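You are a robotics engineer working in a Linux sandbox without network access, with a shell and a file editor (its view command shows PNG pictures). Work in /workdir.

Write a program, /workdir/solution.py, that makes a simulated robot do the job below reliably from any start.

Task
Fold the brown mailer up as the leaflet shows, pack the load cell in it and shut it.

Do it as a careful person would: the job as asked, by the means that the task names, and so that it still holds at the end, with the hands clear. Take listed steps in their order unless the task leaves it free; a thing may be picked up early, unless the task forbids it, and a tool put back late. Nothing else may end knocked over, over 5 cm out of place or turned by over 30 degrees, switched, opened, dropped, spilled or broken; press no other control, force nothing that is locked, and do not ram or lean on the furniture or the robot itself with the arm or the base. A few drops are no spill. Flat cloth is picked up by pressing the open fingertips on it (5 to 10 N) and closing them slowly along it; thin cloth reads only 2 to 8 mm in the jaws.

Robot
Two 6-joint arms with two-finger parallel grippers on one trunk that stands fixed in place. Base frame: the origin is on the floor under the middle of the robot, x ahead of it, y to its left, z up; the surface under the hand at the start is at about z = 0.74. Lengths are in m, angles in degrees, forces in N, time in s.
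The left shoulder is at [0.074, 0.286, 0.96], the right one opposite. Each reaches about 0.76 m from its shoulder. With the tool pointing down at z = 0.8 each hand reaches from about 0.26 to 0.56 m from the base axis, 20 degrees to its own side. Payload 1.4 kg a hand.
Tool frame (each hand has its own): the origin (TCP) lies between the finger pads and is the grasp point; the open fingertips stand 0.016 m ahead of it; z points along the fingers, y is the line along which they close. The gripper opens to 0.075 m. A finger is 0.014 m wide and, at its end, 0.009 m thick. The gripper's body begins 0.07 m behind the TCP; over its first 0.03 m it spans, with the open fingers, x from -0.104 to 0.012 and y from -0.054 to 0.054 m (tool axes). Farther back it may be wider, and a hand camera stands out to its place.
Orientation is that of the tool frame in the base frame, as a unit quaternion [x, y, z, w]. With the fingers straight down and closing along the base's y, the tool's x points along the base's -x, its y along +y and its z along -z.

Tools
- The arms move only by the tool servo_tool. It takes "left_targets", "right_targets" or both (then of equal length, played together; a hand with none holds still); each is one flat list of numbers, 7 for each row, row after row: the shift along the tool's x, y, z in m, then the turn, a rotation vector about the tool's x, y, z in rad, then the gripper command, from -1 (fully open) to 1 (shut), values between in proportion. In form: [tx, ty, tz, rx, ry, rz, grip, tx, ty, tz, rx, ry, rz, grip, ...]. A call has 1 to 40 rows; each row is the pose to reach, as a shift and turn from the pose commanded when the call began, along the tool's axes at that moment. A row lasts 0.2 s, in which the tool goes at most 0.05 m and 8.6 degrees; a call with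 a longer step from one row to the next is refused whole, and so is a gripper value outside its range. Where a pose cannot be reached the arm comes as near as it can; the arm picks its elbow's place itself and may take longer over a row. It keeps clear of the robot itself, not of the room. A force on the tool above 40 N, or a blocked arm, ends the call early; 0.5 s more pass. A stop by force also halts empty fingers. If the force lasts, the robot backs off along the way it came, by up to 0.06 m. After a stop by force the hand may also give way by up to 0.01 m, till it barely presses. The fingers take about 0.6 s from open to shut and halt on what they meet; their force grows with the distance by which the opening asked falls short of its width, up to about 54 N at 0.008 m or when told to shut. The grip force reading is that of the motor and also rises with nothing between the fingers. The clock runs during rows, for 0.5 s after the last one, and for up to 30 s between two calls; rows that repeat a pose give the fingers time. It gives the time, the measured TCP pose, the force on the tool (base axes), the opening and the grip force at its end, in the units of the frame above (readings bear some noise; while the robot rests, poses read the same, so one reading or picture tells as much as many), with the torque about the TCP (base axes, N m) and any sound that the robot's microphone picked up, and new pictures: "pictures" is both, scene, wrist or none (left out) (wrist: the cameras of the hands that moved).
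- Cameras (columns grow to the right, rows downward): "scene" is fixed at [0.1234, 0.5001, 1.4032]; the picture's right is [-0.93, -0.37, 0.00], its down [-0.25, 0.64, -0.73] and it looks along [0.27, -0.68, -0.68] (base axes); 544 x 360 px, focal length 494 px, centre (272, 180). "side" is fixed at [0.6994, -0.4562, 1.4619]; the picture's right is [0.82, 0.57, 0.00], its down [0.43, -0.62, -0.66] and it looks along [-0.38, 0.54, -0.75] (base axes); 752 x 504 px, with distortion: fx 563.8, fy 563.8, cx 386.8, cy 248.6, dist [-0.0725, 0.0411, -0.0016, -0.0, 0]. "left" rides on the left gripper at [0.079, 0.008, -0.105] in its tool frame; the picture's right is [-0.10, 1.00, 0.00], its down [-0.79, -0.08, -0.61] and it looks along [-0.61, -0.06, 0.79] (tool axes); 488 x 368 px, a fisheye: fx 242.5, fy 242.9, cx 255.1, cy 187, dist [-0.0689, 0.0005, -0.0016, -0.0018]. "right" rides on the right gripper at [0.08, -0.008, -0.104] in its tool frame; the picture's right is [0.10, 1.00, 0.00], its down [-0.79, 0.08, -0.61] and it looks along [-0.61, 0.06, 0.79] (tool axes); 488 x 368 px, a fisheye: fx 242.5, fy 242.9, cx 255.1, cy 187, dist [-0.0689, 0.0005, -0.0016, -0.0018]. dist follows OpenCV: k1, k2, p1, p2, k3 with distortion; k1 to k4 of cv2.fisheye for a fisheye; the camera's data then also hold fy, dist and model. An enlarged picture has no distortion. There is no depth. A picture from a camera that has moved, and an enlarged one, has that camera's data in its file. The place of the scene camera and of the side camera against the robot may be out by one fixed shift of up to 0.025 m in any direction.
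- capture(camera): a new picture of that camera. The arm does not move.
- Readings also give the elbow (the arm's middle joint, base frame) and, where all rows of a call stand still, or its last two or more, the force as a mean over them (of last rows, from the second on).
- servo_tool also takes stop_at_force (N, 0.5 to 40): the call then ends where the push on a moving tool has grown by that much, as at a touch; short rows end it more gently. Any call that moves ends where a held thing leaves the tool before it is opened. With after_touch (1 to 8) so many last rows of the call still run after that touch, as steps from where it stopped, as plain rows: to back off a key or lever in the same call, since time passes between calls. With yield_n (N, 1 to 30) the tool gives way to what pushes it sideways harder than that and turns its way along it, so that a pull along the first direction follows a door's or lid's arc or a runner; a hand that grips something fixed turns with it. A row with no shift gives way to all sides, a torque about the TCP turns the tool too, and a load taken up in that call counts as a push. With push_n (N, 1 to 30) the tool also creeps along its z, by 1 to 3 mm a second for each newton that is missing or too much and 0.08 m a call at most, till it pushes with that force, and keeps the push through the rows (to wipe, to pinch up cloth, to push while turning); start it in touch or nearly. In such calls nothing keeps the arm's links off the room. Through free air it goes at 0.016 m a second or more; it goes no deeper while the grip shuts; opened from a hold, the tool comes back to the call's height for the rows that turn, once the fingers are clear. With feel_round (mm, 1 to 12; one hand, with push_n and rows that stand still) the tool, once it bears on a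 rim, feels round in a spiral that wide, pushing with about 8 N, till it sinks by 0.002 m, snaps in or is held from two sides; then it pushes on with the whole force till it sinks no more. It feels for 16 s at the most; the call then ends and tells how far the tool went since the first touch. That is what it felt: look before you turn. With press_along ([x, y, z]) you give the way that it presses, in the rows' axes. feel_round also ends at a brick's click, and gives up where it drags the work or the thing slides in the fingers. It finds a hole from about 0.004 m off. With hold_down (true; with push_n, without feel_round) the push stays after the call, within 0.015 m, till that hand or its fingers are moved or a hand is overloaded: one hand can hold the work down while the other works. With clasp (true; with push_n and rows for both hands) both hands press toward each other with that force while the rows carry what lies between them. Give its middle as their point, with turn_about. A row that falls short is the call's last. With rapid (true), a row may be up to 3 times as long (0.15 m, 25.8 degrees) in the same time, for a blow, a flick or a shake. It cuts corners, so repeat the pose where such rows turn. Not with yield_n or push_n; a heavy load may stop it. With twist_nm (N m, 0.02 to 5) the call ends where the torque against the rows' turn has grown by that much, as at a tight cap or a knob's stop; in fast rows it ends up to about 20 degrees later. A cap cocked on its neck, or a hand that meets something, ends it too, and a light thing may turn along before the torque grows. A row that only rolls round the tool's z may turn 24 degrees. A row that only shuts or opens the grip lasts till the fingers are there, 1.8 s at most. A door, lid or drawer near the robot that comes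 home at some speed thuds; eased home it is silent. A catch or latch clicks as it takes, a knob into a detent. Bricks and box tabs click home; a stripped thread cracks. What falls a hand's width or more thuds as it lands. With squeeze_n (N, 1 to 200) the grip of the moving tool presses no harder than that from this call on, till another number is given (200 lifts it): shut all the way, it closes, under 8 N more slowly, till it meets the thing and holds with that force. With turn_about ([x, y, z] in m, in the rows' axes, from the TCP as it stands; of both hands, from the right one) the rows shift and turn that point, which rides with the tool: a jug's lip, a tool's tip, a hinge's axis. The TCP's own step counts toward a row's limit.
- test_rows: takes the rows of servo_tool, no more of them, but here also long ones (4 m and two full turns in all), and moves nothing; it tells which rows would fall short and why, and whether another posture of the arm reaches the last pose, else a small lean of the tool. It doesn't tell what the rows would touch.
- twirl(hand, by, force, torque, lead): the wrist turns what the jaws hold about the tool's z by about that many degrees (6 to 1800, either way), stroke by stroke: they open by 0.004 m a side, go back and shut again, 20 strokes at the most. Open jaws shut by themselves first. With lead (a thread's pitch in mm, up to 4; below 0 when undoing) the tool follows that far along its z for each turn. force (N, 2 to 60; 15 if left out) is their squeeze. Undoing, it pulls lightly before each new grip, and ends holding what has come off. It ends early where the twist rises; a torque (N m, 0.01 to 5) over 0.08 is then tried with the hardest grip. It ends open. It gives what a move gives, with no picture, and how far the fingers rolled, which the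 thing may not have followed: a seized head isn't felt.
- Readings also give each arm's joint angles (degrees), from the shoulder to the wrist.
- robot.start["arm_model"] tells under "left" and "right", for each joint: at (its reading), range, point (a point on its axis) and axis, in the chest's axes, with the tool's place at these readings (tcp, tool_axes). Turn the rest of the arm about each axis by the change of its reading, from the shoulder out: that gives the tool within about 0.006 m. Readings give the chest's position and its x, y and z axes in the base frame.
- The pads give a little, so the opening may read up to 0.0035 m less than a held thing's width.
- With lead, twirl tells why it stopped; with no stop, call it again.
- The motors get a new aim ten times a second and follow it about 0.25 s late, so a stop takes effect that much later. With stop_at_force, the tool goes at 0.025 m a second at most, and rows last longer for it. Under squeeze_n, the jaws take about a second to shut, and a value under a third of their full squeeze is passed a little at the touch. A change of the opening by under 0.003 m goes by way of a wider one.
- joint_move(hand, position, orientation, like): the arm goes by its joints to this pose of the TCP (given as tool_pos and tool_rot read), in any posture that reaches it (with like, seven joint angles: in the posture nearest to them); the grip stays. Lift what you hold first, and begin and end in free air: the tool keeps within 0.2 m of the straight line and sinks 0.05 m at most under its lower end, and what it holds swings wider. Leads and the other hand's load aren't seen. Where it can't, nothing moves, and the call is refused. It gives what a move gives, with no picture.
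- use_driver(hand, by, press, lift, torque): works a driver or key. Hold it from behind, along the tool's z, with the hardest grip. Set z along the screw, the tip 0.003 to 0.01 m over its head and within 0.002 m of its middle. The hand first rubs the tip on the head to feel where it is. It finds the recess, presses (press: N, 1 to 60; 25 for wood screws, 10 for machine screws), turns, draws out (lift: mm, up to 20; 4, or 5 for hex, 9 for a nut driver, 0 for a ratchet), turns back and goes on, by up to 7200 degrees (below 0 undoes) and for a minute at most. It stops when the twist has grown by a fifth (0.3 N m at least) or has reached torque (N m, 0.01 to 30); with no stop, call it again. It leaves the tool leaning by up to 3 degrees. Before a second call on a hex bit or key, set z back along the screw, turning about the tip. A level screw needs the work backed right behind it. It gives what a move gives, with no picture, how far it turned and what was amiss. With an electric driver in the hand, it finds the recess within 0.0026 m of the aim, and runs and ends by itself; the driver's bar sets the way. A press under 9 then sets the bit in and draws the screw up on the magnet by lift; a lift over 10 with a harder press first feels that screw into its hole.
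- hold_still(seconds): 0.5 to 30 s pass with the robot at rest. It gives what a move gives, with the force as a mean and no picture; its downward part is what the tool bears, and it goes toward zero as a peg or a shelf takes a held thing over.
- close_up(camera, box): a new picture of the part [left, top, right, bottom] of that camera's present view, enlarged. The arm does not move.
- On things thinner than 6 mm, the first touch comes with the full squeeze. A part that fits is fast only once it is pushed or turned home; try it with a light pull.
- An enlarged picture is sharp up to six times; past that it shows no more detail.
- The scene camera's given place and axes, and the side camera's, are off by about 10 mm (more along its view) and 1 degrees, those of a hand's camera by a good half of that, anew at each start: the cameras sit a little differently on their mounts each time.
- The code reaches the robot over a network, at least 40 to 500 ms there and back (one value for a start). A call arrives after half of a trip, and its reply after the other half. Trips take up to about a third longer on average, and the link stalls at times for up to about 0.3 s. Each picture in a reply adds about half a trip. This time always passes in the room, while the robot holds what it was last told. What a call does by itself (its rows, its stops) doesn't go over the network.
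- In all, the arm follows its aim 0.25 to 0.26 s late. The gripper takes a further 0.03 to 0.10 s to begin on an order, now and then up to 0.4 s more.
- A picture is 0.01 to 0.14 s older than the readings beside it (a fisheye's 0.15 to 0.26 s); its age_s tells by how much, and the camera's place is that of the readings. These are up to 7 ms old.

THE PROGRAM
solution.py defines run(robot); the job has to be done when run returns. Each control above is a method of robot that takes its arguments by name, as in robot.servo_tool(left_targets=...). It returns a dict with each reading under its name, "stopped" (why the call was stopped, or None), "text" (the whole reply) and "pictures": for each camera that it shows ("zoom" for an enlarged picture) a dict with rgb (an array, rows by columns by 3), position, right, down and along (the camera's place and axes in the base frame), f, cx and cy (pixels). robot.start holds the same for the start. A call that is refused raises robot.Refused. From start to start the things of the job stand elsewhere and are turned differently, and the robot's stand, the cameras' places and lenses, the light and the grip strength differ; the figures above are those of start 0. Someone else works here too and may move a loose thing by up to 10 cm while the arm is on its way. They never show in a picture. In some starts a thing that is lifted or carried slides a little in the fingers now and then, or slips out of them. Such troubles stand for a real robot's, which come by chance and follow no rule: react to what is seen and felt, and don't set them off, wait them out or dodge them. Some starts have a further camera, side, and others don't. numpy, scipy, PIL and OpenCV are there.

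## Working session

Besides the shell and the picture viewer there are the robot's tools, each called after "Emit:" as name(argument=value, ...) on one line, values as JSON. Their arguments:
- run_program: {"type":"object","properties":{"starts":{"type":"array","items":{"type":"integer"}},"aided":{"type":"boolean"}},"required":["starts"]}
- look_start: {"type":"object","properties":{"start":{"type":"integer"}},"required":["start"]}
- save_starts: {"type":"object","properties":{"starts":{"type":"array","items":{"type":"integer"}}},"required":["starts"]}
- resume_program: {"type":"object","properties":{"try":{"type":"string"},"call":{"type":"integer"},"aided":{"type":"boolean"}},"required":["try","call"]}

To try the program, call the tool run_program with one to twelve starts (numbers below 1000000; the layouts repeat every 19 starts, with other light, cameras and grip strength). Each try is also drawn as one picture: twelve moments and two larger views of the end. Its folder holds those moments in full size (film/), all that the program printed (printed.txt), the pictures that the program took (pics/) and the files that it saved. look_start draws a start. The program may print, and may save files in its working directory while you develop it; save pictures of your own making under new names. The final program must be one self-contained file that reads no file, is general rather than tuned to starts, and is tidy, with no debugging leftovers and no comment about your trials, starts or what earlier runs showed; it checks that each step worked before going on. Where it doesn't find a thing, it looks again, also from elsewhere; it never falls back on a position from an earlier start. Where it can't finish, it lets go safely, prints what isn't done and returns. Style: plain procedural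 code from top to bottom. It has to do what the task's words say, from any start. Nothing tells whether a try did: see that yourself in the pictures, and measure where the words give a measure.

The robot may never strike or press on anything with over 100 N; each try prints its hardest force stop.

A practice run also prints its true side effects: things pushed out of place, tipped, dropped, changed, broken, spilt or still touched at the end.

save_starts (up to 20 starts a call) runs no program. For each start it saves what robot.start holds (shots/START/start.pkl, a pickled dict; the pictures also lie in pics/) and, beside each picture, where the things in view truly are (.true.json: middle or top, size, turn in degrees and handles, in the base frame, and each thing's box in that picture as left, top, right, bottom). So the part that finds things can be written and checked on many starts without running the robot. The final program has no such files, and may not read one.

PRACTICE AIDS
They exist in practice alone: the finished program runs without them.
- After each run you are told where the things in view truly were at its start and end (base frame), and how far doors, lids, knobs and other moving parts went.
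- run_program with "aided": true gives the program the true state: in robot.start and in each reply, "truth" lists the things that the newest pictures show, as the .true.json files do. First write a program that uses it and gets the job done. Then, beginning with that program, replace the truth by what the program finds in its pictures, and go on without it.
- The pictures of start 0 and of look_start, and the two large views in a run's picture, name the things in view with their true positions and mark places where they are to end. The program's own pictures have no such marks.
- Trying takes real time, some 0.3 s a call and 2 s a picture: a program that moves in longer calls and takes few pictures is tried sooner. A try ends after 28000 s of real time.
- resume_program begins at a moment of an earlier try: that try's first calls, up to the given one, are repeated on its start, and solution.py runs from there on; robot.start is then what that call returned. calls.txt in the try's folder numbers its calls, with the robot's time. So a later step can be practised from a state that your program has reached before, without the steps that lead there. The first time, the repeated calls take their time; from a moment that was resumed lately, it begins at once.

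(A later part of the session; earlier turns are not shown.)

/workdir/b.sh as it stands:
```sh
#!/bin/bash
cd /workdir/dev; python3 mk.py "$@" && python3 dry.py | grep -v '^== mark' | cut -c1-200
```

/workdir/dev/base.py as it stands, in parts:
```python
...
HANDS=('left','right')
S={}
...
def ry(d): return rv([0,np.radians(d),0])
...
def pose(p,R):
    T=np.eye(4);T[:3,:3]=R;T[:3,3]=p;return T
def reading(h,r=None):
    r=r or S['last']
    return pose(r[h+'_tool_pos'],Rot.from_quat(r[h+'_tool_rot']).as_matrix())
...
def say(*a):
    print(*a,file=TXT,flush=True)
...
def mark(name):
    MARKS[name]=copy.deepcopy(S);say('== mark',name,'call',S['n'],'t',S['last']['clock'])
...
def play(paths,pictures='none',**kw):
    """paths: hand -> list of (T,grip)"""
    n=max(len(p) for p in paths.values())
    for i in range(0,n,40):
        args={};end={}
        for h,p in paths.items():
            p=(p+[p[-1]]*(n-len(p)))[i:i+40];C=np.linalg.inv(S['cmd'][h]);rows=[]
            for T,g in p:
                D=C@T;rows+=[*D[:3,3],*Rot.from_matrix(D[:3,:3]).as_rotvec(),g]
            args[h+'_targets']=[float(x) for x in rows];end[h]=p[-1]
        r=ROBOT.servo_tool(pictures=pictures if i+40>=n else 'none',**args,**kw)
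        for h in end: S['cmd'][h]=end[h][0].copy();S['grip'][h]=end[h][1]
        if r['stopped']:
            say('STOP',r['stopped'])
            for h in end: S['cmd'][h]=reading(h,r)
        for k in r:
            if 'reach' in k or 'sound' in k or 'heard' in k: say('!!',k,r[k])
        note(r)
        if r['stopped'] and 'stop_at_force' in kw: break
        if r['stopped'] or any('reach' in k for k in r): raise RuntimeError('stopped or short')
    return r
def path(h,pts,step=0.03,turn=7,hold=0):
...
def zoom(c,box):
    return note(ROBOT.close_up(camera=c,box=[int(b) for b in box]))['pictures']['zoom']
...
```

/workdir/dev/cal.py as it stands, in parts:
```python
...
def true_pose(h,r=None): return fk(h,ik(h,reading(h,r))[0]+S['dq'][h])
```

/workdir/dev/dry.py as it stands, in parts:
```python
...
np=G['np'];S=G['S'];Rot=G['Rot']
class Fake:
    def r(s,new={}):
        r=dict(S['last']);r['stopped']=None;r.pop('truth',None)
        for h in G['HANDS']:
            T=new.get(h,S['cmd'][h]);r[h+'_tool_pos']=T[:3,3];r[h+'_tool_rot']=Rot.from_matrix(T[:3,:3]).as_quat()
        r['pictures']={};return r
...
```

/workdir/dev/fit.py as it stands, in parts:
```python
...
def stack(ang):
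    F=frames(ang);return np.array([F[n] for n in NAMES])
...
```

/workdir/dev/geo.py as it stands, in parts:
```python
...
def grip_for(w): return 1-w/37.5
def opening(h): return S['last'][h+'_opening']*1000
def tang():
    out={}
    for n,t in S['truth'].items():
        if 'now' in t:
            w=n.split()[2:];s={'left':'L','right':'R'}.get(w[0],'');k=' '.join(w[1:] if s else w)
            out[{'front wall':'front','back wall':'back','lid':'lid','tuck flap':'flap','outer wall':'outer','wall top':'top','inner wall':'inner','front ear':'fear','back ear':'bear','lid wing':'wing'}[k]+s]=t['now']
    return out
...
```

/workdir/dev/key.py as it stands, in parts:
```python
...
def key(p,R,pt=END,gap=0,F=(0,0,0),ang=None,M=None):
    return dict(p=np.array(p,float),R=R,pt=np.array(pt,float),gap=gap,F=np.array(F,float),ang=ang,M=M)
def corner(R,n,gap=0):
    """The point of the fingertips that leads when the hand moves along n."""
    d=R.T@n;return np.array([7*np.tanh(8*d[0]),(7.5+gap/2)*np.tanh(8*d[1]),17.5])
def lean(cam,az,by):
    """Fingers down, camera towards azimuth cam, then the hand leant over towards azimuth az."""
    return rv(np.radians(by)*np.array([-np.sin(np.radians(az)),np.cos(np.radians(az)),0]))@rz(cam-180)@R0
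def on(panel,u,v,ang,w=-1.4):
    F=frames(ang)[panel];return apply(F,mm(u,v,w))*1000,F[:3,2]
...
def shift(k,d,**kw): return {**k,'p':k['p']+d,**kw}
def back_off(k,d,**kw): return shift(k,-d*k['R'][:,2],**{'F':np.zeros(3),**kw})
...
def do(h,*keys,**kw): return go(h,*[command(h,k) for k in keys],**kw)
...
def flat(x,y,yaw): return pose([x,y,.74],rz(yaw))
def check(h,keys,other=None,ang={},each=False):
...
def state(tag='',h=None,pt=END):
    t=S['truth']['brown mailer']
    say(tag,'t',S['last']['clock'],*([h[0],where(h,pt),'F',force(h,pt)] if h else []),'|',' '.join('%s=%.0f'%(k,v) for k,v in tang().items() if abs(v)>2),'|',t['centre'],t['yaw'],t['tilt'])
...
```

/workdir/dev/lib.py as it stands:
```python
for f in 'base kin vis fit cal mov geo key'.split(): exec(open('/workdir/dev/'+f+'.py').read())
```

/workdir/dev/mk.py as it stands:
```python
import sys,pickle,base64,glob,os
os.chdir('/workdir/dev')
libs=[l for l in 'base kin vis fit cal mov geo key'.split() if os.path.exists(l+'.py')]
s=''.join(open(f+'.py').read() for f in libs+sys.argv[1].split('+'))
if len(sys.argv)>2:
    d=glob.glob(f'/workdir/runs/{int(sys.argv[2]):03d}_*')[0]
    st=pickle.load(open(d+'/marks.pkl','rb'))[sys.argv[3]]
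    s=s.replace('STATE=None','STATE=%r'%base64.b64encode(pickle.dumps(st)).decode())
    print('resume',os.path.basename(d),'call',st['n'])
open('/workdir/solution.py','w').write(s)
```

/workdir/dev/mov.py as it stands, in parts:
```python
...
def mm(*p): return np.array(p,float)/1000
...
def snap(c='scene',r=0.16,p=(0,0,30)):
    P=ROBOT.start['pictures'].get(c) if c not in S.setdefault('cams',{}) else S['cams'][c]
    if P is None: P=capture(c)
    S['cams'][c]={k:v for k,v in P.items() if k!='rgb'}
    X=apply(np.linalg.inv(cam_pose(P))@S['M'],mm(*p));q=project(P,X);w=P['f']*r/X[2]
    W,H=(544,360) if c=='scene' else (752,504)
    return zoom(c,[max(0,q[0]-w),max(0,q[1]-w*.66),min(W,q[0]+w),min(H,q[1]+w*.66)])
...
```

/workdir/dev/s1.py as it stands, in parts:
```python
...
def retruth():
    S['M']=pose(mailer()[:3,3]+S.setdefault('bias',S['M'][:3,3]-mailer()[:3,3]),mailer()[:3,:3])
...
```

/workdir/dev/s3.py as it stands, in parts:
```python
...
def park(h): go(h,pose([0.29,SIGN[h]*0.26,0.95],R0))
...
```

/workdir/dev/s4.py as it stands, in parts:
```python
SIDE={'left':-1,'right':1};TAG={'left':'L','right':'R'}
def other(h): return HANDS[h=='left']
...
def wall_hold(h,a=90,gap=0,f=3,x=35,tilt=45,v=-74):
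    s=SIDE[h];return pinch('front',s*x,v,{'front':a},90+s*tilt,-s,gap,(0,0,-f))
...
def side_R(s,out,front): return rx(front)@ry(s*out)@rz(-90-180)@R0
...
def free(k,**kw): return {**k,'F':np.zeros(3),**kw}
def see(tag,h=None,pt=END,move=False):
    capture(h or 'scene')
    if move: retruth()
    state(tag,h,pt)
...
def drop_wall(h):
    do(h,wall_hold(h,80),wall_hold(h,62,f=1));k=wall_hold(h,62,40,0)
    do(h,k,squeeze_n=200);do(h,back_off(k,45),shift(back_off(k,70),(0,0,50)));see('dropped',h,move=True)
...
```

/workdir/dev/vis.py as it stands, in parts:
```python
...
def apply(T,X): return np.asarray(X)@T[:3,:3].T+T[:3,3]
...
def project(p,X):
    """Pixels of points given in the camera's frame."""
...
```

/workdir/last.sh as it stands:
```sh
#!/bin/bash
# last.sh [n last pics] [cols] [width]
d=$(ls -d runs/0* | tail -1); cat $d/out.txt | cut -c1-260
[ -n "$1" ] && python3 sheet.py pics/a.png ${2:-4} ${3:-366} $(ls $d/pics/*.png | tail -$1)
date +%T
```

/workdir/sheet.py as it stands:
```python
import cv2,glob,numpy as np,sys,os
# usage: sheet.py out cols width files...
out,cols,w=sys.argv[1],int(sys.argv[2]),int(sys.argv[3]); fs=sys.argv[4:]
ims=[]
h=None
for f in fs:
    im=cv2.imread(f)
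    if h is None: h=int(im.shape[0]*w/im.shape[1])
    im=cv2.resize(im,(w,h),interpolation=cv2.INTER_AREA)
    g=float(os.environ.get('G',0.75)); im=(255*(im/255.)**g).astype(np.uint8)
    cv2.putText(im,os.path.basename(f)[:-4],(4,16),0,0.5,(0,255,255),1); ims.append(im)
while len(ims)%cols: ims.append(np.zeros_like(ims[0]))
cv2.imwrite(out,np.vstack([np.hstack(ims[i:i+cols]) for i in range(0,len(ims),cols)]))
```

```bash
cd /workdir; cat >> dev/s4.py <<'E'
def tilted(s,a):
    p=mm(-s*73.2,0,0);R=ry(-s*a);return S['M']@pose(p-R@p,R)
def roll_keys(h,ang,y=-6,front=30,u=162):
    s=SIDE[h];t=TAG[h];ks=[]
    for o,tp,i,out,gap,f in ((15,3,2,55,0,1),(35,5,3,55,0,1),(55,6,4,50,0,1),(75,8,5,45,0,1),(90,12,8,40,10,2),(90,35,10,40,30,3),(90,60,10,40,45,3),(90,85,10,40,None,3),
            (90,100,12,38,None,4),(90,98,28,30,None,4),(90,95,45,22,None,3),(90,92,62,14,None,3),(90,90,78,6,None,3),(90,90,90,0,None,2)):
        A={**ang,'outer'+t:o,'top'+t:tp,'inner'+t:i};R=side_R(s,out,front*min(1,o/75))
        p,n=on('inner'+t,s*u,y,A);d=R.T@n;side=-s*np.sign(R[0,1]);lead=3.75+3.75*np.tanh(8*d[1]*side)
        if gap is None: gap=(74.6-s*p[0])/np.cos(np.radians(out))-lead
        ks.append(key(p,R,(7*np.tanh(8*d[0]),side*(gap/2+lead),17.5),gap,f*n,A))
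    return ks
E
cat > dev/e15.py <<'E'
def main():
    h='right';o='left';s=1
    A={**tang(),'front':76}
    ks=roll_keys(h,A)
    for i,k in enumerate(ks[1:]):
        if i==3: do(o,wall_hold(o,88))
        do(h,k,step=.012,hold=1)
        if i>3: see('%d gap %.0f/%.0f'%(i,k['gap'],opening(h)),h,k['pt'])
    mark('straddled')
    do(h,{**k,'gap':0},hold=3);see('shut %.0f'%opening(h),h,k['pt'])
    do(h,{**free(k),'gap':30},hold=1);see('open',h)
    do(h,{**back_off(k,70),'gap':30},hold=1);see('out',h)
    mark('sideR')
E
./b.sh s1+s3+s4+e15 34 under; cat > dev/a11.py <<'E'
exec(open('/workdir/dev/lib.py').read());exec(open('s3.py').read());exec(open('s4.py').read())
S['dq']={h:np.zeros(6) for h in HANDS}
A={'front':90,'back':70};B={**A,'fearL':85,'fearR':85,'bearL':85,'bearR':85}
for P in ((.43,.09,-90),):
  S['M']=flat(*P);print(P)
  h='right';H=wall_hold(other(h))
  print(h,'side',check(h,roll_keys(h,B),H,each=True))
E
cd dev; python3 a11.py
```

```text
resume 034_start10 call 125
DRY 133 {'rtable': 7}

(0.43, 0.09, -90)
0 {'rreach': 36, 'rdeck': 99, 'rtable': 21, 'r_innerR': 15, 'lreach': 44, 'ldeck': 125, 'ltable': 40, 'l_front': -1, 'hands': 191}
1 {'rreach': 38, 'rdeck': 87, 'rtable': 47, 'r_innerR': 14, 'lreach': 44, 'ldeck': 125, 'ltable': 40, 'l_front': -1, 'hands': 173}
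2 {'rreach': 48, 'rdeck': 75, 'rtable': 75, 'r_innerR': 16, 'lreach': 44, 'ldeck': 125, 'ltable': 40, 'l_front': -1, 'hands': 143}
3 {'rreach': 55, 'rdeck': 68, 'rtable': 89, 'r_innerR': 20, 'lreach': 44, 'ldeck': 125, 'ltable': 40, 'l_front': -1, 'hands': 111}
4 {'rreach': 60, 'rdeck': 72, 'rtable': 93, 'r_innerR': 24, 'lreach': 44, 'ldeck': 125, 'ltable': 40, 'l_front': -1, 'hands': 86}
5 {'rreach': 62, 'rdeck': 76, 'rtable': 74, 'r_innerR': 28, 'lreach': 44, 'ldeck': 125, 'ltable': 40, 'l_front': -1, 'hands': 76}
6 {'rreach': 63, 'rdeck': 76, 'rtable': 56, 'r_wingR': 17, 'lreach': 44, 'ldeck': 125, 'ltable': 40, 'l_front': -1, 'hands': 64}
7 {'rreach': 63, 'rdeck': 78, 'rtable': 34, 'r_wingR': 11, 'lreach': 44, 'ldeck': 125, 'ltable': 40, 'l_front': -1, 'hands': 64}
8 {'rreach': 63, 'rdeck': 76, 'rtable': 27, 'r_wingR': 9, 'lreach': 44, 'ldeck': 125, 'ltable': 40, 'l_front': -1, 'hands': 66}
9 {'rreach': 65, 'rdeck': 68, 'rtable': 32, 'r_innerR': 9, 'lreach': 44, 'ldeck': 125, 'ltable': 40, 'l_front': -1, 'hands': 60}
10 {'rreach': 68, 'rdeck': 63, 'rtable': 36, 'r_innerR': 7, 'lreach': 44, 'ldeck': 125, 'ltable': 40, 'l_front': -1, 'hands': 51}
11 {'rreach': 73, 'rdeck': 59, 'rtable': 40, 'r_innerR': 4, 'lreach': 44, 'ldeck': 125, 'ltable': 40, 'l_front': -1, 'hands': 41}
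12 {'rreach': 72, 'rdeck': 57, 'rtable': 42, 'r_innerR': 2, 'lreach': 44, 'ldeck': 125, 'ltable': 40, 'l_front': -1, 'hands': 31}
13 {'rreach': 67, 'rdeck': 53, 'rtable': 41, 'r_innerR': 0, 'lreach': 44, 'ldeck': 125, 'ltable': 40, 'l_front': -1, 'hands': 27}
right side rreach=36@0 rdeck=53@13 rtable=21@0 r_innerR=0@13 lreach=44@0 ldeck=125@0 ltable=40@0 l_front=-1@0 hands=27@13
```

Emit:
resume_program(try="034_start10", call=125, aided=true)

```text
start 10: the program ran to its end; ended at 273 s after 20 calls; force stops 0; side effects: cell box front is still touched; cell box right side is still touched; cell box right inner is still touched; picture: runs/035_start10/film.png
truly, at the start (base frame, m): brown mailer middle [0.4, 0.043, 0.741], turned -73.0 degrees; load cell middle [0.547, -0.141, 0.758], turned 27.0 degrees; brown mailer inside top [0.404, 0.044, 0.743], turned -73.0 degrees; brown mailer left front ear middle [0.31, 0.108, 0.741], turned to -0.0 degrees (shut 90.0, open 0.0); red cable nut middle [0.435, -0.377, 0.897], turned -90.0 degrees; brown mailer left outer wall middle [0.371, 0.137, 0.741], turned to -0.0 degrees (shut 90.0, open 0.0); cable bushing middle [0.435, -0.377, 0.881], turned -90.0 degrees; brown mailer left wall top middle [0.363, 0.163, 0.741], turned to -0.0 degrees (shut 90.0, open 0.0); brown mailer front wall middle [0.335, 0.023, 0.741], turned to 0.0 degrees (shut 90.0, open 0.0); blue head plate middle [0.435, -0.377, 0.869], turned -90.0 degrees; brown mailer left inner wall middle [0.355, 0.189, 0.741], turned to -0.0 degrees (shut 90.0, open 0.0); rubber middle [0.435, -0.377, 0.855], turned -90.0 degrees; neck disc middle [0.435, -0.377, 0.842], turned -90.0 degrees; brown mailer left back ear middle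 [0.438, 0.148, 0.741], turned to 0.0 degrees (shut 90.0, open 0.0); rubber middle [0.435, -0.377, 0.83], turned -90.0 degrees; brown mailer back wall middle [0.466, 0.064, 0.741], turned to -0.0 degrees (shut 90.0, open 0.0)
truly, at the end (base frame, m): brown mailer middle [0.458, 0.111, 0.742], turned -82.0 degrees; load cell middle [0.544, -0.101, 0.758], turned 30.0 degrees; brown mailer right front ear middle [0.441, 0.038, 0.766], turned to 89.2 degrees (shut 90.0, open 0.0); brown mailer right inner wall middle [0.466, 0.048, 0.769], turned to 98.3 degrees (shut 90.0, open 0.0); brown mailer right outer wall middle [0.468, 0.038, 0.766], turned to 89.0 degrees (shut 90.0, open 0.0); brown mailer right wall top middle [0.467, 0.041, 0.792], turned to 73.7 degrees (shut 90.0, open 0.0); brown mailer left front ear middle [0.421, 0.181, 0.765], turned to 76.0 degrees (shut 90.0, open 0.0); brown mailer right back ear middle [0.504, 0.047, 0.77], turned to 88.8 degrees (shut 90.0, open 0.0); brown mailer front wall middle [0.413, 0.105, 0.766], turned to 86.6 degrees (shut 90.0, open 0.0); brown mailer left outer wall middle [0.445, 0.208, 0.742], turned to 1.0 degrees (shut 90.0, open 0.0); brown mailer left wall top middle [0.441, 0.236, 0.742], turned to 1.3 degrees (shut 90.0, open 0.0); brown mailer back wall middle [0.512, 0.119, 0.764], turned to 63.9 degrees (shut 90.0, open 0.0); brown mailer left back ear middle [0.5, 0.206, 0.762], turned to 0.9 degrees (shut 90.0, open 0.0); brown mailer right lid wing middle [0.552, 0.044, 0.824], turned to 0.1 degrees (shut 90.0, open 0.0); brown mailer left inner wall middle [0.438, 0.263, 0.744], turned to 0.4 degrees (shut 90.0, open 0.0); brown mailer lid middle [0.542, 0.122, 0.824], turned to -0.3 degrees (shut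 90.0, open 0.0)
truly, parts that move: brown mailer left front ear turns from 90 (shut) to 0 (open) degrees: -0 at the start, -0 to 76 on the way, 76 at the end; brown mailer left outer wall turns from 90 (shut) to 0 (open) degrees: -0 at the start, -0 to 3.5 on the way, 1 at the end; brown mailer left wall top turns from 90 (shut) to 0 (open) degrees: -0 at the start, -0 to 6.9 on the way, 1.3 at the end; brown mailer front wall turns from 90 (shut) to 0 (open) degrees: 0 at the start, 0 to 87.8 on the way, 86.6 at the end; brown mailer left inner wall turns from 90 (shut) to 0 (open) degrees: -0 at the start, -0 to 0.4 on the way, 0.4 at the end; brown mailer left back ear turns from 90 (shut) to 0 (open) degrees: 0 at the start, 0 to 1.1 on the way, 0.9 at the end; brown mailer back wall turns from 90 (shut) to 0 (open) degrees: -0 at the start, -0 to 63.9 on the way, 63.9 at the end; brown mailer right wall top turns from 90 (shut) to 0 (open) degrees: 0 at the start, 0 to 97.3 on the way, 73.7 at the end
```

```bash
cd /workdir; ./last.sh 12 4 366
```

```text
4 gap 30/30 t 262.3 r [ 47.5 -16.3  75. ] F [-2.6  1.1 -1.9] | fearL=76 front=86 back=64 outerR=90 fearR=90 bearR=90 topR=41 innerR=13 | [0.458, 0.112, 0.741] -82.0 0
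5 gap 45/45 t 263.7 r [ 44.2 -11.   59.7] F [-3.3  1.  -3.2] | fearL=76 front=86 back=64 outerR=90 fearR=90 bearR=90 topR=66 innerR=11 | [0.458, 0.112, 0.741] -82.0 0
6 gap 54/53 t 266.0 r [ 40.1 -10.8  40.4] F [-0.8  0.3 -2.3] | fearL=76 front=86 back=64 outerR=90 fearR=89 bearR=89 topR=96 innerR=10 | [0.458, 0.112, 0.741] -82.0 0
7 gap 50/49 t 267.4 r [43.9 -9.8 30.6] F [-0.5  0.6 -3.8] | fearL=76 front=86 back=64 outerR=90 fearR=89 bearR=89 topR=97 innerR=25 | [0.458, 0.112, 0.741] -82.0 0
8 gap 41/42 t 268.8 r [50.4 -7.4 18.8] F [ 1.9 -0.8 -1.3] | fearL=76 front=86 back=64 outerR=90 fearR=89 bearR=89 topR=97 innerR=45 | [0.458, 0.112, 0.741] -82.0 0
9 gap 33/33 t 270.2 r [54.3 -8.6 14.9] F [ 1.9 -0.6 -0.1] | fearL=76 front=86 back=64 outerR=90 fearR=89 bearR=89 topR=97 innerR=55 | [0.458, 0.112, 0.741] -82.0 0
10 gap 25/25 t 271.6 r [62.2 -7.7 15.1] F [ 1.4 -0.1 -1. ] | fearL=76 front=86 back=64 outerR=89 fearR=89 bearR=89 topR=96 innerR=62 | [0.458, 0.111, 0.742] -83.0 0
STOP stopped in row 3 (right hand): the held thing left the tool; the commanded pose is now the measured one
  File "solution.py", line 33, in run
  File "solution.py", line 598, in main
  File "solution.py", line 426, in do
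  File "solution.py", line 84, in go
  File "solution.py", line 72, in play
    if r['stopped'] or any('reach' in k for k in r): raise RuntimeError('stopped or short')
RuntimeError: stopped or short
== mark end call 145 t 273.1
09:28:50
```

```bash
cd /workdir; python3 - <<'E'
import pickle
L=pickle.load(open('runs/035_start10/log.pkl','rb'))
print(L[-1][1]['text'][:1500])
print([k for k in L[-1][1]])
E
./last.sh 6 3 488 >/dev/null
```

```text
clock: 273.1
left_tool_pos: [0.4039, 0.1612, 0.7821]
left_tool_rot: [0.596, 0.707, -0.257, 0.28]
left_wrist_force: [-0.4, 0.4, 1.0]
left_ft_torque: [-0.04, -0.03, 0.01]
left_opening: 0.0021
left_grip_force: 54.7
left_joint angles: [9.0, 29.6, 0.0, 122.2, 12.7, 47.5, -65.2]
left_elbow: [0.209, 0.2756, 1.1885]
right_tool_pos: [0.4517, 0.0438, 0.7784]
right_tool_rot: [-0.08, 0.962, 0.086, 0.245]
right_wrist_force: [6.3, 6.6, -1.2]
right_ft_torque: [-0.04, 0.08, -0.07]
right_opening: 0.0158
right_grip_force: 3.7
right_joint angles: [41.7, 48.9, 0.0, 84.6, 17.6, 98.7, 29.9]
right_elbow: [0.223, -0.1528, 1.1347]
right joints allow a turn about the tool's z of: [90.0, -150.0]
chest position: [0.0001, 0.0, 0.9601]
chest axes: [[1.0, 0.0, 0.0], [0.0, 1.0, 0.0], [0.0, 0.0, 1.0]]
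stopped in row 3 (right hand): the held thing left the tool; the commanded pose is now the measured one
['stopped', 'text', 'clock', 'left_tool_pos', 'left_tool_rot', 'left_wrist_force', 'left_ft_torque', 'left_opening', 'left_grip_force', 'left_joint angles', 'left_elbow', 'right_tool_pos', 'right_tool_rot', 'right_wrist_force', 'right_ft_torque', 'right_opening', 'right_grip_force', 'right_joint angles', 'right_elbow', "right joints allow a turn about the tool's z of", 'chest position', 'chest axes', 'stopped in row 3 (right hand)', 'truth', 'pictures']
```

View /workdir/pics/a.png

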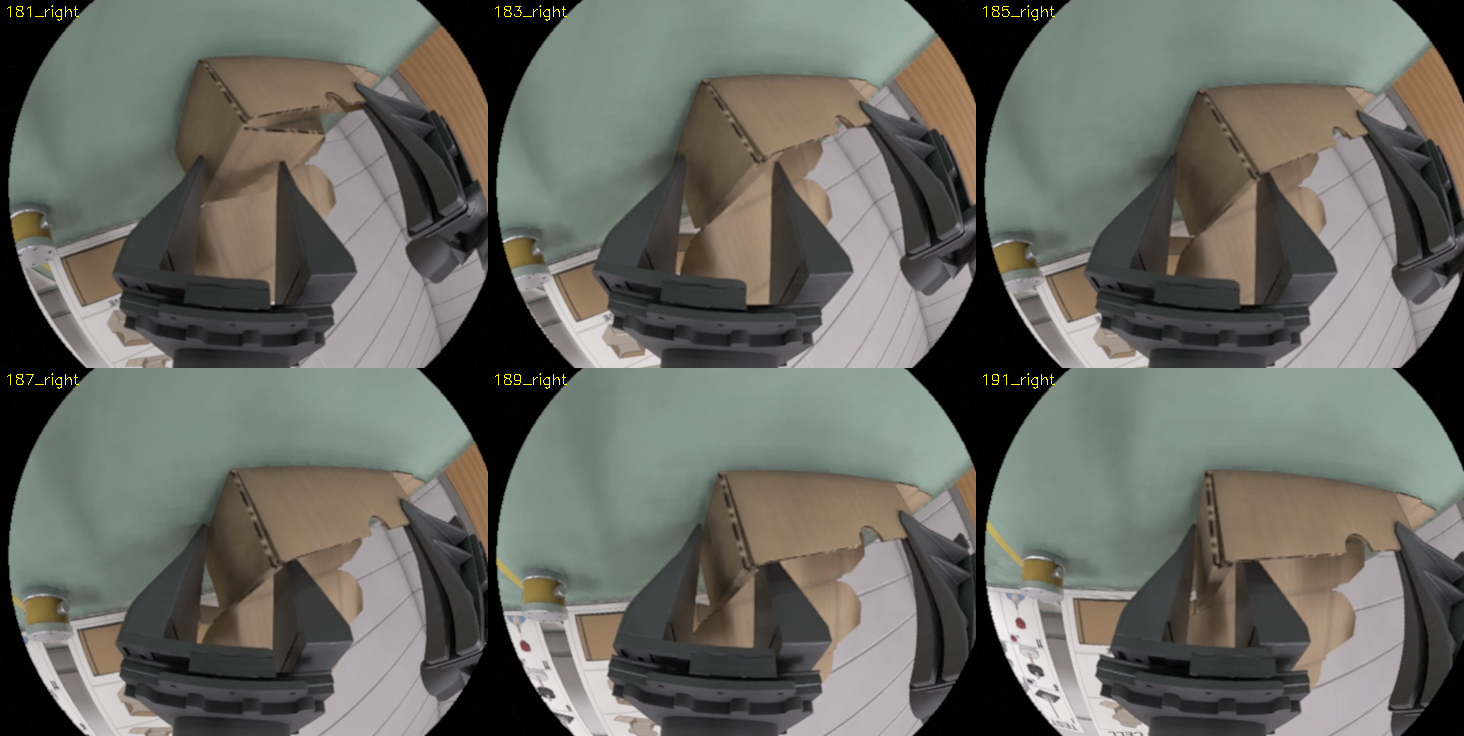

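```bash
cd /workdir; python3 - <<'E'
s=open('dev/base.py').read()
s=s.replace("""        if r['stopped'] and 'stop_at_force' in kw: break
""","""        if r['stopped'] and 'left the tool' in r['stopped']:
            j=i+int(r['stopped'].split('row ')[1].split()[0])
            return play({h:path(h,[(p+[p[-1]]*(n+1-len(p)))[min(j,n-1)]])+(p+[p[-1]]*(n-len(p)))[j+1:] for h,p in paths.items()},pictures,**kw)
        if r['stopped'] and 'stop_at_force' in kw: break
""").replace("for h in end: S['cmd'][h]=reading(h,r)","for h in end: S['cmd'][h]=reading(h,r);S['grip'][h]=paths[h][min(len(paths[h]),i+int(r['stopped'].split('row ')[1].split()[0]))-1][1] if 'row ' in r['stopped'] else S['grip'][h]")
s=s.replace("if 'reach' in k or 'sound' in k or 'heard' in k: say('!!',k,r[k])","if not k.startswith(('left','right','chest','stopped','text','clock','truth','pictures')) or 'reach' in k: say('!!',k,r[k])")
open('dev/base.py','w').write(s)
E
cat > dev/e15.py <<'E'
def main():
    h='right';o='left';s=1
    A={**tang(),'front':76};S['grip'][h]=grip_for(16)
    ks=roll_keys(h,A);k=ks[-1]
    do(h,k,step=.008,hold=1);see('last %.0f'%opening(h),h,k['pt'])
    do(h,{**free(k),'gap':0},hold=3);see('shut %.0f'%opening(h),h,k['pt'])
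    do(h,{**free(k),'gap':30},hold=1);see('open',h)
    do(h,{**back_off(k,70),'gap':30},hold=1);see('out',h)
    mark('sideR')
    park(h);drop_wall(o);park(o);snap('scene',.15);state('free');mark('oneside')
E
./b.sh s1+s3+s4+e15 35 end
```

```text
resume 035_start10 call 145
```

Emit:
resume_program(try="035_start10", call=145, aided=true)

```text
start 10: the program ran to its end; ended at 292 s after 16 calls; force stops 0; side effects: none; picture: runs/036_start10/film.png
truly, at the start (base frame, m): brown mailer middle [0.4, 0.043, 0.741], turned -73.0 degrees; load cell middle [0.547, -0.141, 0.758], turned 27.0 degrees; brown mailer inside top [0.404, 0.044, 0.743], turned -73.0 degrees; brown mailer left front ear middle [0.31, 0.108, 0.741], turned to -0.0 degrees (shut 90.0, open 0.0); red cable nut middle [0.435, -0.377, 0.897], turned -90.0 degrees; brown mailer left outer wall middle [0.371, 0.137, 0.741], turned to -0.0 degrees (shut 90.0, open 0.0); cable bushing middle [0.435, -0.377, 0.881], turned -90.0 degrees; brown mailer left wall top middle [0.363, 0.163, 0.741], turned to -0.0 degrees (shut 90.0, open 0.0); brown mailer front wall middle [0.335, 0.023, 0.741], turned to 0.0 degrees (shut 90.0, open 0.0); blue head plate middle [0.435, -0.377, 0.869], turned -90.0 degrees; brown mailer left inner wall middle [0.355, 0.189, 0.741], turned to -0.0 degrees (shut 90.0, open 0.0); rubber middle [0.435, -0.377, 0.855], turned -90.0 degrees; neck disc middle [0.435, -0.377, 0.842], turned -90.0 degrees; brown mailer left back ear middle [0.438, 0.148, 0.741], turned to 0.0 degrees (shut 90.0, open 0.0); rubber middle [0.435, -0.377, 0.83], turned -90.0 degrees; brown mailer back wall middle [0.466, 0.064, 0.741], turned to -0.0 degrees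 (shut 90.0, open 0.0)
truly, at the end (base frame, m): brown mailer middle [0.465, 0.107, 0.741], turned -82.0 degrees; load cell middle [0.544, -0.101, 0.758], turned 30.0 degrees; brown mailer inside top [0.469, 0.108, 0.743], turned -82.0 degrees; red cable nut middle [0.435, -0.377, 0.897], turned -90.0 degrees; cable bushing middle [0.435, -0.377, 0.881], turned -90.0 degrees; blue head plate middle [0.435, -0.377, 0.869], turned -90.0 degrees; rubber middle [0.435, -0.377, 0.855], turned -90.0 degrees; neck disc middle [0.435, -0.377, 0.842], turned -90.0 degrees; rubber middle [0.435, -0.377, 0.83], turned -90.0 degrees; neck disc middle [0.435, -0.377, 0.817], turned -90.0 degrees; brown mailer left front ear middle [0.413, 0.175, 0.771], turned to 76.0 degrees (shut 90.0, open 0.0); rubber middle [0.435, -0.377, 0.805], turned -90.0 degrees; neck disc middle [0.435, -0.377, 0.792], turned -90.0 degrees; rubber middle [0.435, -0.377, 0.78], turned -90.0 degrees; brown mailer left inner wall middle [0.444, 0.258, 0.744], turned to 0.3 degrees (shut 90.0, open 0.0); brown mailer left wall top middle [0.448, 0.232, 0.742], turned to 1.3 degrees (shut 90.0, open 0.0)
truly, parts that move: brown mailer left front ear turns from 90 (shut) to 0 (open) degrees: -0 at the start, -0 to 76 on the way, 76 at the end; brown mailer left outer wall turns from 90 (shut) to 0 (open) degrees: -0 at the start, -0 to 2 on the way, 0.9 at the end; brown mailer left wall top turns from 90 (shut) to 0 (open) degrees: -0 at the start, -0 to 1.4 on the way, 1.3 at the end; brown mailer front wall turns from 90 (shut) to 0 (open) degrees: 0 at the start, 0 to 86.6 on the way, 55.5 at the end; brown mailer left inner wall turns from 90 (shut) to 0 (open) degrees: -0 at the start, -0 to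 0.4 on the way, 0.3 at the end; brown mailer left back ear turns from 90 (shut) to 0 (open) degrees: 0 at the start, 0 to 0.9 on the way, 0.9 at the end; brown mailer back wall turns from 90 (shut) to 0 (open) degrees: -0 at the start, -0 to 63.8 on the way, 63.8 at the end; brown mailer right inner wall turns from 90 (shut) to 0 (open) degrees: 6.8 at the start, 4.7 to 109.6 on the way, 106.3 at the end
```

```bash
cd /workdir; ./last.sh 6 3 488
```

```text
STOP stopped in row 3 (right hand): the held thing left the tool; the commanded pose is now the measured one
last 10 t 275.2 r [74.6 -4.1 18.6] F [ 0.8 -0.1 -0.8] | fearL=76 front=86 back=64 outerR=90 fearR=90 bearR=90 topR=71 innerR=109 | [0.457, 0.11, 0.742] -83.0 0
shut 8 t 276.8 r [72.7 -3.9 19.1] F [-1.  -0.  -0.8] | fearL=76 front=86 back=64 outerR=90 fearR=90 bearR=90 topR=71 innerR=110 | [0.458, 0.111, 0.742] -83.0 0
open t 278.2 r [72.7 -7.2 19.2] F [-0.6  0.4 -1. ] | fearL=76 front=86 back=64 outerR=90 fearR=89 bearR=89 topR=70 innerR=108 | [0.458, 0.111, 0.742] -83.0 0
out t 279.8 r [ 69.9 -40.2  74.7] F [ 0.4 -0.8  1.5] | fearL=76 front=86 back=64 outerR=90 fearR=89 bearR=89 topR=70 innerR=108 | [0.458, 0.111, 0.742] -82.0 0
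== mark sideR call 154 t 279.8
dropped t 287.2 l [-86.1 -82.4 128.2] F [-2.  -1.3 -0.2] | fearL=76 front=56 back=64 outerR=89 fearR=89 bearR=89 topR=71 innerR=106 | [0.465, 0.107, 0.741] -82.0 0
free t 291.3 | fearL=76 front=56 back=64 outerR=89 fearR=89 bearR=89 topR=71 innerR=106 | [0.465, 0.107, 0.741] -82.0 0
== mark oneside call 161 t 291.3
== mark end call 161 t 291.3
09:31:50
```

View /workdir/pics/a.png

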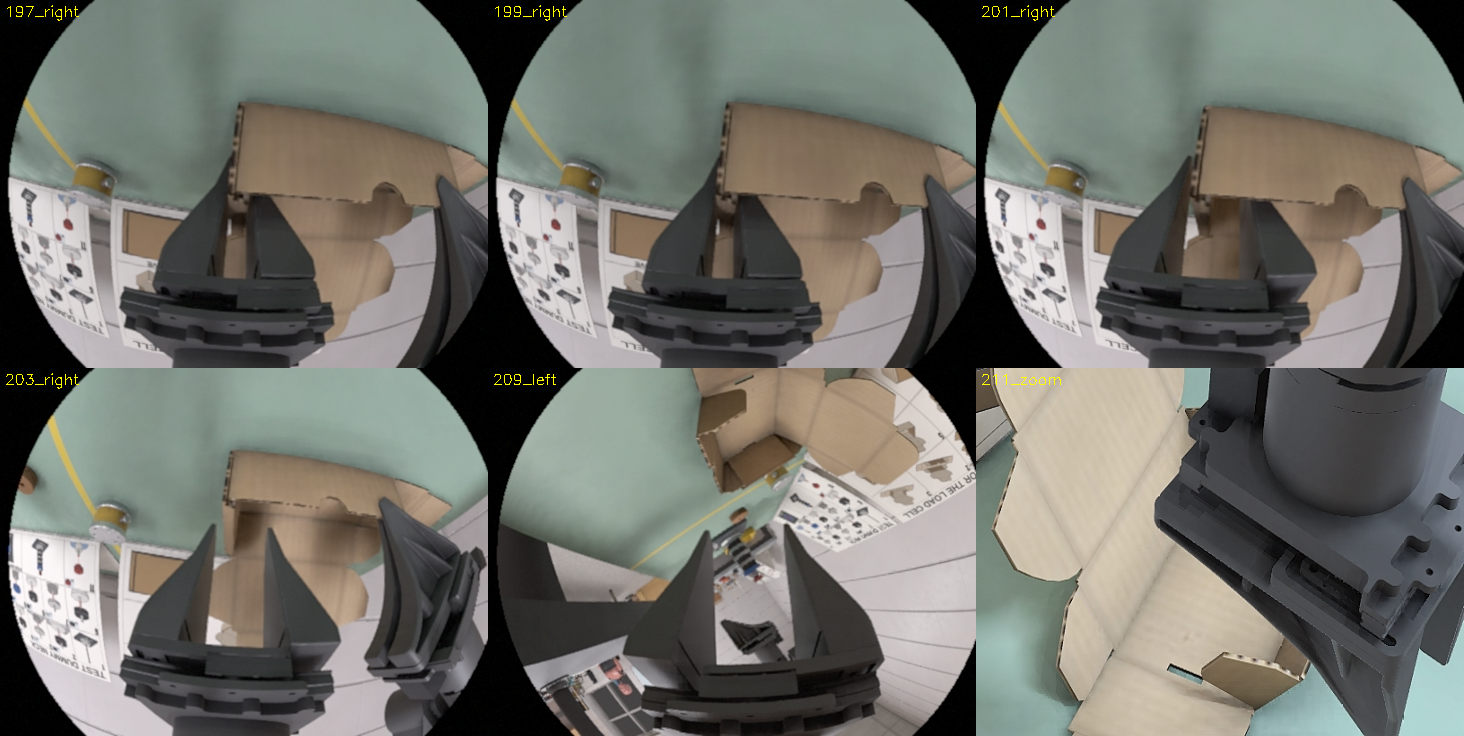

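```bash
cd /workdir; python3 - <<'E'
import pickle
for d in ('035','036'):
  L=pickle.load(open(f'runs/{d}_start10/log.pkl','rb'))
  for n,r,_,_ in L:
    for l in r.get('text','').split('\n'):
        if l and not l.startswith(('left','right','chest','clock')): print(n,l[:150])
E
tail -22 runs/036_start10/calls.txt | cut -c1-150; cat runs/036_start10/printed.txt
```

```text
132 taken
134 taken
136 taken
138 taken
140 taken
142 taken
144 taken
145 stopped in row 3 (right hand): the held thing left the tool; the commanded pose is now the measured one
146 stopped in row 3 (right hand): the held thing left the tool; the commanded pose is now the measured one
148 taken
150 taken
152 taken
154 taken
159 taken
161 3.33 times; it has an f, cx and cy of its own
140 268.8 s capture
141 270.1 s servo_tool
142 270.2 s capture
143 271.5 s servo_tool
144 271.6 s capture
145 273.0 s servo_tool
146 274.4 s servo_tool
147 275.2 s servo_tool
148 275.3 s capture
149 276.8 s servo_tool
150 276.9 s capture
151 278.2 s servo_tool
152 278.4 s capture
153 279.8 s servo_tool
154 279.9 s capture
155 283.1 s servo_tool
156 284.7 s servo_tool
157 285.5 s servo_tool
158 287.2 s servo_tool
159 287.3 s capture
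160 291.3 s servo_tool
161 291.4 s close_up
```

```bash
cd /workdir; cat > dev/e15.py <<'E'
def main():
    h='right';o='left';s=1
    R=side_R(1,15,25);pt=corner(R,[0,0,-1])*[1,0,1];P=lambda z,f=0:key((69,0,z),R,pt,0,(0,0,-f))
    do(h,P(75));do(h,P(55))
    for f in (3,7,14): do(h,P(53,f),step=.005,hold=2);see('press %d'%f,h,pt)
    do(h,P(55),P(90));see('up',h)
    mark('sideR')
    park(h);drop_wall(o);park(o);snap('scene',.15);state('free');mark('oneside')
E
./b.sh s1+s3+s4+e15 36 sideR
```

```text
resume 036_start10 call 154
```

Emit:
resume_program(try="036_start10", call=154, aided=true)

```text
start 10: the program ran to its end; ended at 303 s after 17 calls; force stops 0; side effects: none; picture: runs/037_start10/film.png
truly, at the start (base frame, m): brown mailer middle [0.4, 0.043, 0.741], turned -73.0 degrees; load cell middle [0.547, -0.141, 0.758], turned 27.0 degrees; brown mailer inside top [0.404, 0.044, 0.743], turned -73.0 degrees; brown mailer left front ear middle [0.31, 0.108, 0.741], turned to -0.0 degrees (shut 90.0, open 0.0); red cable nut middle [0.435, -0.377, 0.897], turned -90.0 degrees; brown mailer left outer wall middle [0.371, 0.137, 0.741], turned to -0.0 degrees (shut 90.0, open 0.0); cable bushing middle [0.435, -0.377, 0.881], turned -90.0 degrees; brown mailer left wall top middle [0.363, 0.163, 0.741], turned to -0.0 degrees (shut 90.0, open 0.0); brown mailer front wall middle [0.335, 0.023, 0.741], turned to 0.0 degrees (shut 90.0, open 0.0); blue head plate middle [0.435, -0.377, 0.869], turned -90.0 degrees; brown mailer left inner wall middle [0.355, 0.189, 0.741], turned to -0.0 degrees (shut 90.0, open 0.0); rubber middle [0.435, -0.377, 0.855], turned -90.0 degrees; neck disc middle [0.435, -0.377, 0.842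], turned -90.0 degrees; brown mailer left back ear middle [0.438, 0.148, 0.741], turned to 0.0 degrees (shut 90.0, open 0.0); rubber middle [0.435, -0.377, 0.83], turned -90.0 degrees; brown mailer back wall middle [0.466, 0.064, 0.741], turned to -0.0 degrees (shut 90.0, open 0.0)
truly, at the end (base frame, m): brown mailer middle [0.465, 0.107, 0.741], turned -82.0 degrees; load cell middle [0.544, -0.101, 0.758], turned 30.0 degrees; brown mailer inside top [0.468, 0.108, 0.743], turned -82.0 degrees; red cable nut middle [0.435, -0.377, 0.897], turned -90.0 degrees; cable bushing middle [0.435, -0.377, 0.881], turned -90.0 degrees; blue head plate middle [0.435, -0.377, 0.869], turned -90.0 degrees; rubber middle [0.435, -0.377, 0.855], turned -90.0 degrees; neck disc middle [0.435, -0.377, 0.842], turned -90.0 degrees; rubber middle [0.435, -0.377, 0.83], turned -90.0 degrees; neck disc middle [0.435, -0.377, 0.817], turned -90.0 degrees; brown mailer left front ear middle [0.413, 0.175, 0.771], turned to 76.0 degrees (shut 90.0, open 0.0); rubber middle [0.435, -0.377, 0.805], turned -90.0 degrees; neck disc middle [0.435, -0.377, 0.792], turned -90.0 degrees; rubber middle [0.435, -0.377, 0.78], turned -90.0 degrees; brown mailer left inner wall middle [0.444, 0.259, 0.744], turned to 0.3 degrees (shut 90.0, open 0.0); brown mailer left wall top middle [0.448, 0.232, 0.742], turned to 1.3 degrees (shut 90.0, open 0.0)
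truly, parts that move: brown mailer left front ear turns from 90 (shut) to 0 (open) degrees: -0 at the start, -0 to 76 on the way, 76 at the end; brown mailer left outer wall turns from 90 (shut) to 0 (open) degrees: -0 at the start, -0 to 1.6 on the way, 0.9 at the end; brown mailer left wall top turns from 90 (shut) to 0 (open) degrees: -0 at the start, -0 to 1.3 on the way, 1.3 at the end; brown mailer front wall turns from 90 (shut) to 0 (open) degrees: 0 at the start, 0 to 86.6 on the way, 55.5 at the end; brown mailer left inner wall turns from 90 (shut) to 0 (open) degrees: -0 at the start, -0 to 0.4 on the way, 0.3 at the end; brown mailer left back ear turns from 90 (shut) to 0 (open) degrees: 0 at the start, 0 to 0.9 on the way, 0.9 at the end; brown mailer back wall turns from 90 (shut) to 0 (open) degrees: -0 at the start, -0 to 63.8 on the way, 63.8 at the end; brown mailer right front ear turns from 90 (shut) to 0 (open) degrees: 89.2 at the start, 88.6 to 89.8 on the way, 88.6 at the end
```

```bash
cd /workdir; ./last.sh 6 3 488
```

```text
press 3 t 284.1 r [68.7 -2.1 52.8] F [-0.2  0.2 -3.1] | fearL=76 front=86 back=64 outerR=90 fearR=89 bearR=89 topR=71 innerR=107 | [0.458, 0.111, 0.742] -83.0 0
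press 7 t 286.5 r [69.3 -2.5 50.6] F [-0.1 -0.1 -6.4] | fearL=76 front=86 back=64 outerR=90 fearR=89 bearR=89 topR=71 innerR=107 | [0.458, 0.111, 0.741] -83.0 0
press 14 t 289.7 r [ 69.3 -19.6  27.1] F [ 2.7 -1.1 -6.8] | fearL=76 front=86 back=64 outerR=90 fearR=89 bearR=89 topR=71 innerR=107 | [0.455, 0.104, 0.741] -84.0 0
up t 291.7 r [66.8  3.7 87.7] F [ 1.  -0.2  1.5] | fearL=76 front=86 back=64 outerR=90 fearR=89 bearR=89 topR=70 innerR=107 | [0.455, 0.105, 0.742] -83.0 0
== mark sideR call 164 t 291.7
dropped t 299.2 l [-86.6 -82.2 128.1] F [-1.8 -1.2 -0.4] | fearL=76 front=56 back=64 outerR=89 fearR=89 bearR=89 topR=71 innerR=105 | [0.465, 0.107, 0.741] -82.0 0
free t 303.0 | fearL=76 front=56 back=64 outerR=89 fearR=89 bearR=89 topR=71 innerR=105 | [0.465, 0.107, 0.741] -82.0 0
== mark oneside call 171 t 303.0
== mark end call 171 t 303.0
09:35:11
```

```bash
cd /workdir; cat >> dev/s4.py <<'E'
def eye_key(h,p,target,up):
    z=np.array(target,float)-p;z/=np.linalg.norm(z);x=np.cross(z,up);x/=np.linalg.norm(x)
    T=pose(mm(*p),np.stack([x,np.cross(z,x),z],1))@np.linalg.inv(S['X'][h])
    return key(T[:3,3]*1000,T[:3,:3],(0,0,0),74)
def zoom_at(h,p,r):
    P=S['lens'][h];X=apply(np.linalg.inv(true_pose(h)@S['X'][h])@S['M'],mm(*p));q=project(P,X);w=max(41,P['f']*r/1000/np.linalg.norm(X))
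    return zoom(h,[max(0,q[0]-w),max(0,q[1]-w*.75),min(488,q[0]+w),min(368,q[1]+w*.75)])
E
cat > dev/e15.py <<'E'
def main():
    h='left';retruth()
    k=key((-20,-20,85),lean(180,-120,25),gap=74)
    do(h,k,hold=2);zoom_at(h,(66,0,10),30);zoom_at(h,(66,0,25),70);state()
    k=key((20,-110,40),lean(-90,-100,45),gap=74)
    do(h,shift(k,(0,0,50)),k,hold=2);zoom_at(h,(70,-44,45),20);zoom_at(h,(66,0,25),70);state()
E
./b.sh s1+s3+s4+e15 37 oneside
```

```text
resume 037_start10 call 171
  File "solution.py", line 33, in run
  File "solution.py", line 605, in main
  File "solution.py", line 601, in zoom_at
  File "solution.py", line 91, in zoom
AttributeError: 'Fake' object has no attribute 'close_up'
```

Emit:
resume_program(try="037_start10", call=171, aided=true)

```text
start 10: the program ran to its end; ended at 311 s after 6 calls; force stops 0; side effects: none; picture: runs/038_start10/film.png
truly, at the start (base frame, m): brown mailer middle [0.4, 0.043, 0.741], turned -73.0 degrees; load cell middle [0.547, -0.141, 0.758], turned 27.0 degrees; brown mailer inside top [0.404, 0.044, 0.743], turned -73.0 degrees; brown mailer left front ear middle [0.31, 0.108, 0.741], turned to -0.0 degrees (shut 90.0, open 0.0); red cable nut middle [0.435, -0.377, 0.897], turned -90.0 degrees; brown mailer left outer wall middle [0.371, 0.137, 0.741], turned to -0.0 degrees (shut 90.0, open 0.0); cable bushing middle [0.435, -0.377, 0.881], turned -90.0 degrees; brown mailer left wall top middle [0.363, 0.163, 0.741], turned to -0.0 degrees (shut 90.0, open 0.0); brown mailer front wall middle [0.335, 0.023, 0.741], turned to 0.0 degrees (shut 90.0, open 0.0); blue head plate middle [0.435, -0.377, 0.869], turned -90.0 degrees; brown mailer left inner wall middle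 [0.355, 0.189, 0.741], turned to -0.0 degrees (shut 90.0, open 0.0); rubber middle [0.435, -0.377, 0.855], turned -90.0 degrees; neck disc middle [0.435, -0.377, 0.842], turned -90.0 degrees; brown mailer left back ear middle [0.438, 0.148, 0.741], turned to 0.0 degrees (shut 90.0, open 0.0); rubber middle [0.435, -0.377, 0.83], turned -90.0 degrees; brown mailer back wall middle [0.466, 0.064, 0.741], turned to -0.0 degrees (shut 90.0, open 0.0)
truly, at the end (base frame, m): brown mailer middle [0.464, 0.107, 0.741], turned -82.0 degrees; load cell middle [0.544, -0.101, 0.758], turned 30.0 degrees; brown mailer inside top [0.468, 0.107, 0.743], turned -82.0 degrees; brown mailer front wall middle [0.407, 0.099, 0.761], turned to 55.5 degrees (shut 90.0, open 0.0); brown mailer right front ear middle [0.432, 0.032, 0.771], turned to 88.7 degrees (shut 90.0, open 0.0); brown mailer left front ear middle [0.413, 0.175, 0.771], turned to 76.0 degrees (shut 90.0, open 0.0); brown mailer right wall top middle [0.474, 0.037, 0.792], turned to 71.0 degrees (shut 90.0, open 0.0); brown mailer right inner wall middle [0.473, 0.042, 0.769], turned to 105.5 degrees (shut 90.0, open 0.0); brown mailer right outer wall middle [0.474, 0.034, 0.766], turned to 89.0 degrees (shut 90.0, open 0.0); brown mailer right back ear middle [0.511, 0.042, 0.77], turned to 88.8 degrees (shut 90.0, open 0.0); brown mailer back wall middle [0.519, 0.114, 0.764], turned to 63.8 degrees (shut 90.0, open 0.0); brown mailer left outer wall middle [0.451, 0.204, 0.742], turned to 0.9 degrees (shut 90.0, open 0.0); red cable nut middle [0.435, -0.377, 0.897], turned -90.0 degrees; brown mailer left wall top middle [0.448, 0.232, 0.742], turned to 1.3 degrees (shut 90.0, open 0.0); cable bushing middle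 [0.435, -0.377, 0.881], turned -90.0 degrees; brown mailer lid middle [0.548, 0.118, 0.823], turned to -0.3 degrees (shut 90.0, open 0.0)
truly, parts that move: brown mailer left front ear turns from 90 (shut) to 0 (open) degrees: -0 at the start, -0 to 76 on the way, 76 at the end; brown mailer left outer wall turns from 90 (shut) to 0 (open) degrees: -0 at the start, -0 to 1.5 on the way, 0.9 at the end; brown mailer left wall top turns from 90 (shut) to 0 (open) degrees: -0 at the start, -0 to 1.3 on the way, 1.3 at the end; brown mailer front wall turns from 90 (shut) to 0 (open) degrees: 0 at the start, 0 to 86.4 on the way, 55.5 at the end; brown mailer left inner wall turns from 90 (shut) to 0 (open) degrees: -0 at the start, -0 to 0.3 on the way, 0.3 at the end; brown mailer left back ear turns from 90 (shut) to 0 (open) degrees: 0 at the start, 0 to 0.9 on the way, 0.9 at the end; brown mailer back wall turns from 90 (shut) to 0 (open) degrees: -0 at the start, -0 to 63.8 on the way, 63.8 at the end; brown mailer right wall top turns from 90 (shut) to 0 (open) degrees: 70.1 at the start, 70.1 to 71 on the way, 71 at the end
```

```bash
cd /workdir; ./last.sh 4 2 700
```

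```text
 t 306.6 | fearL=76 front=56 back=64 outerR=89 fearR=89 bearR=89 topR=71 innerR=106 | [0.464, 0.107, 0.741] -82.0 0
 t 310.9 | fearL=76 front=56 back=64 outerR=89 fearR=89 bearR=89 topR=71 innerR=106 | [0.464, 0.107, 0.741] -82.0 0
== mark end call 177 t 310.9
09:37:33
```

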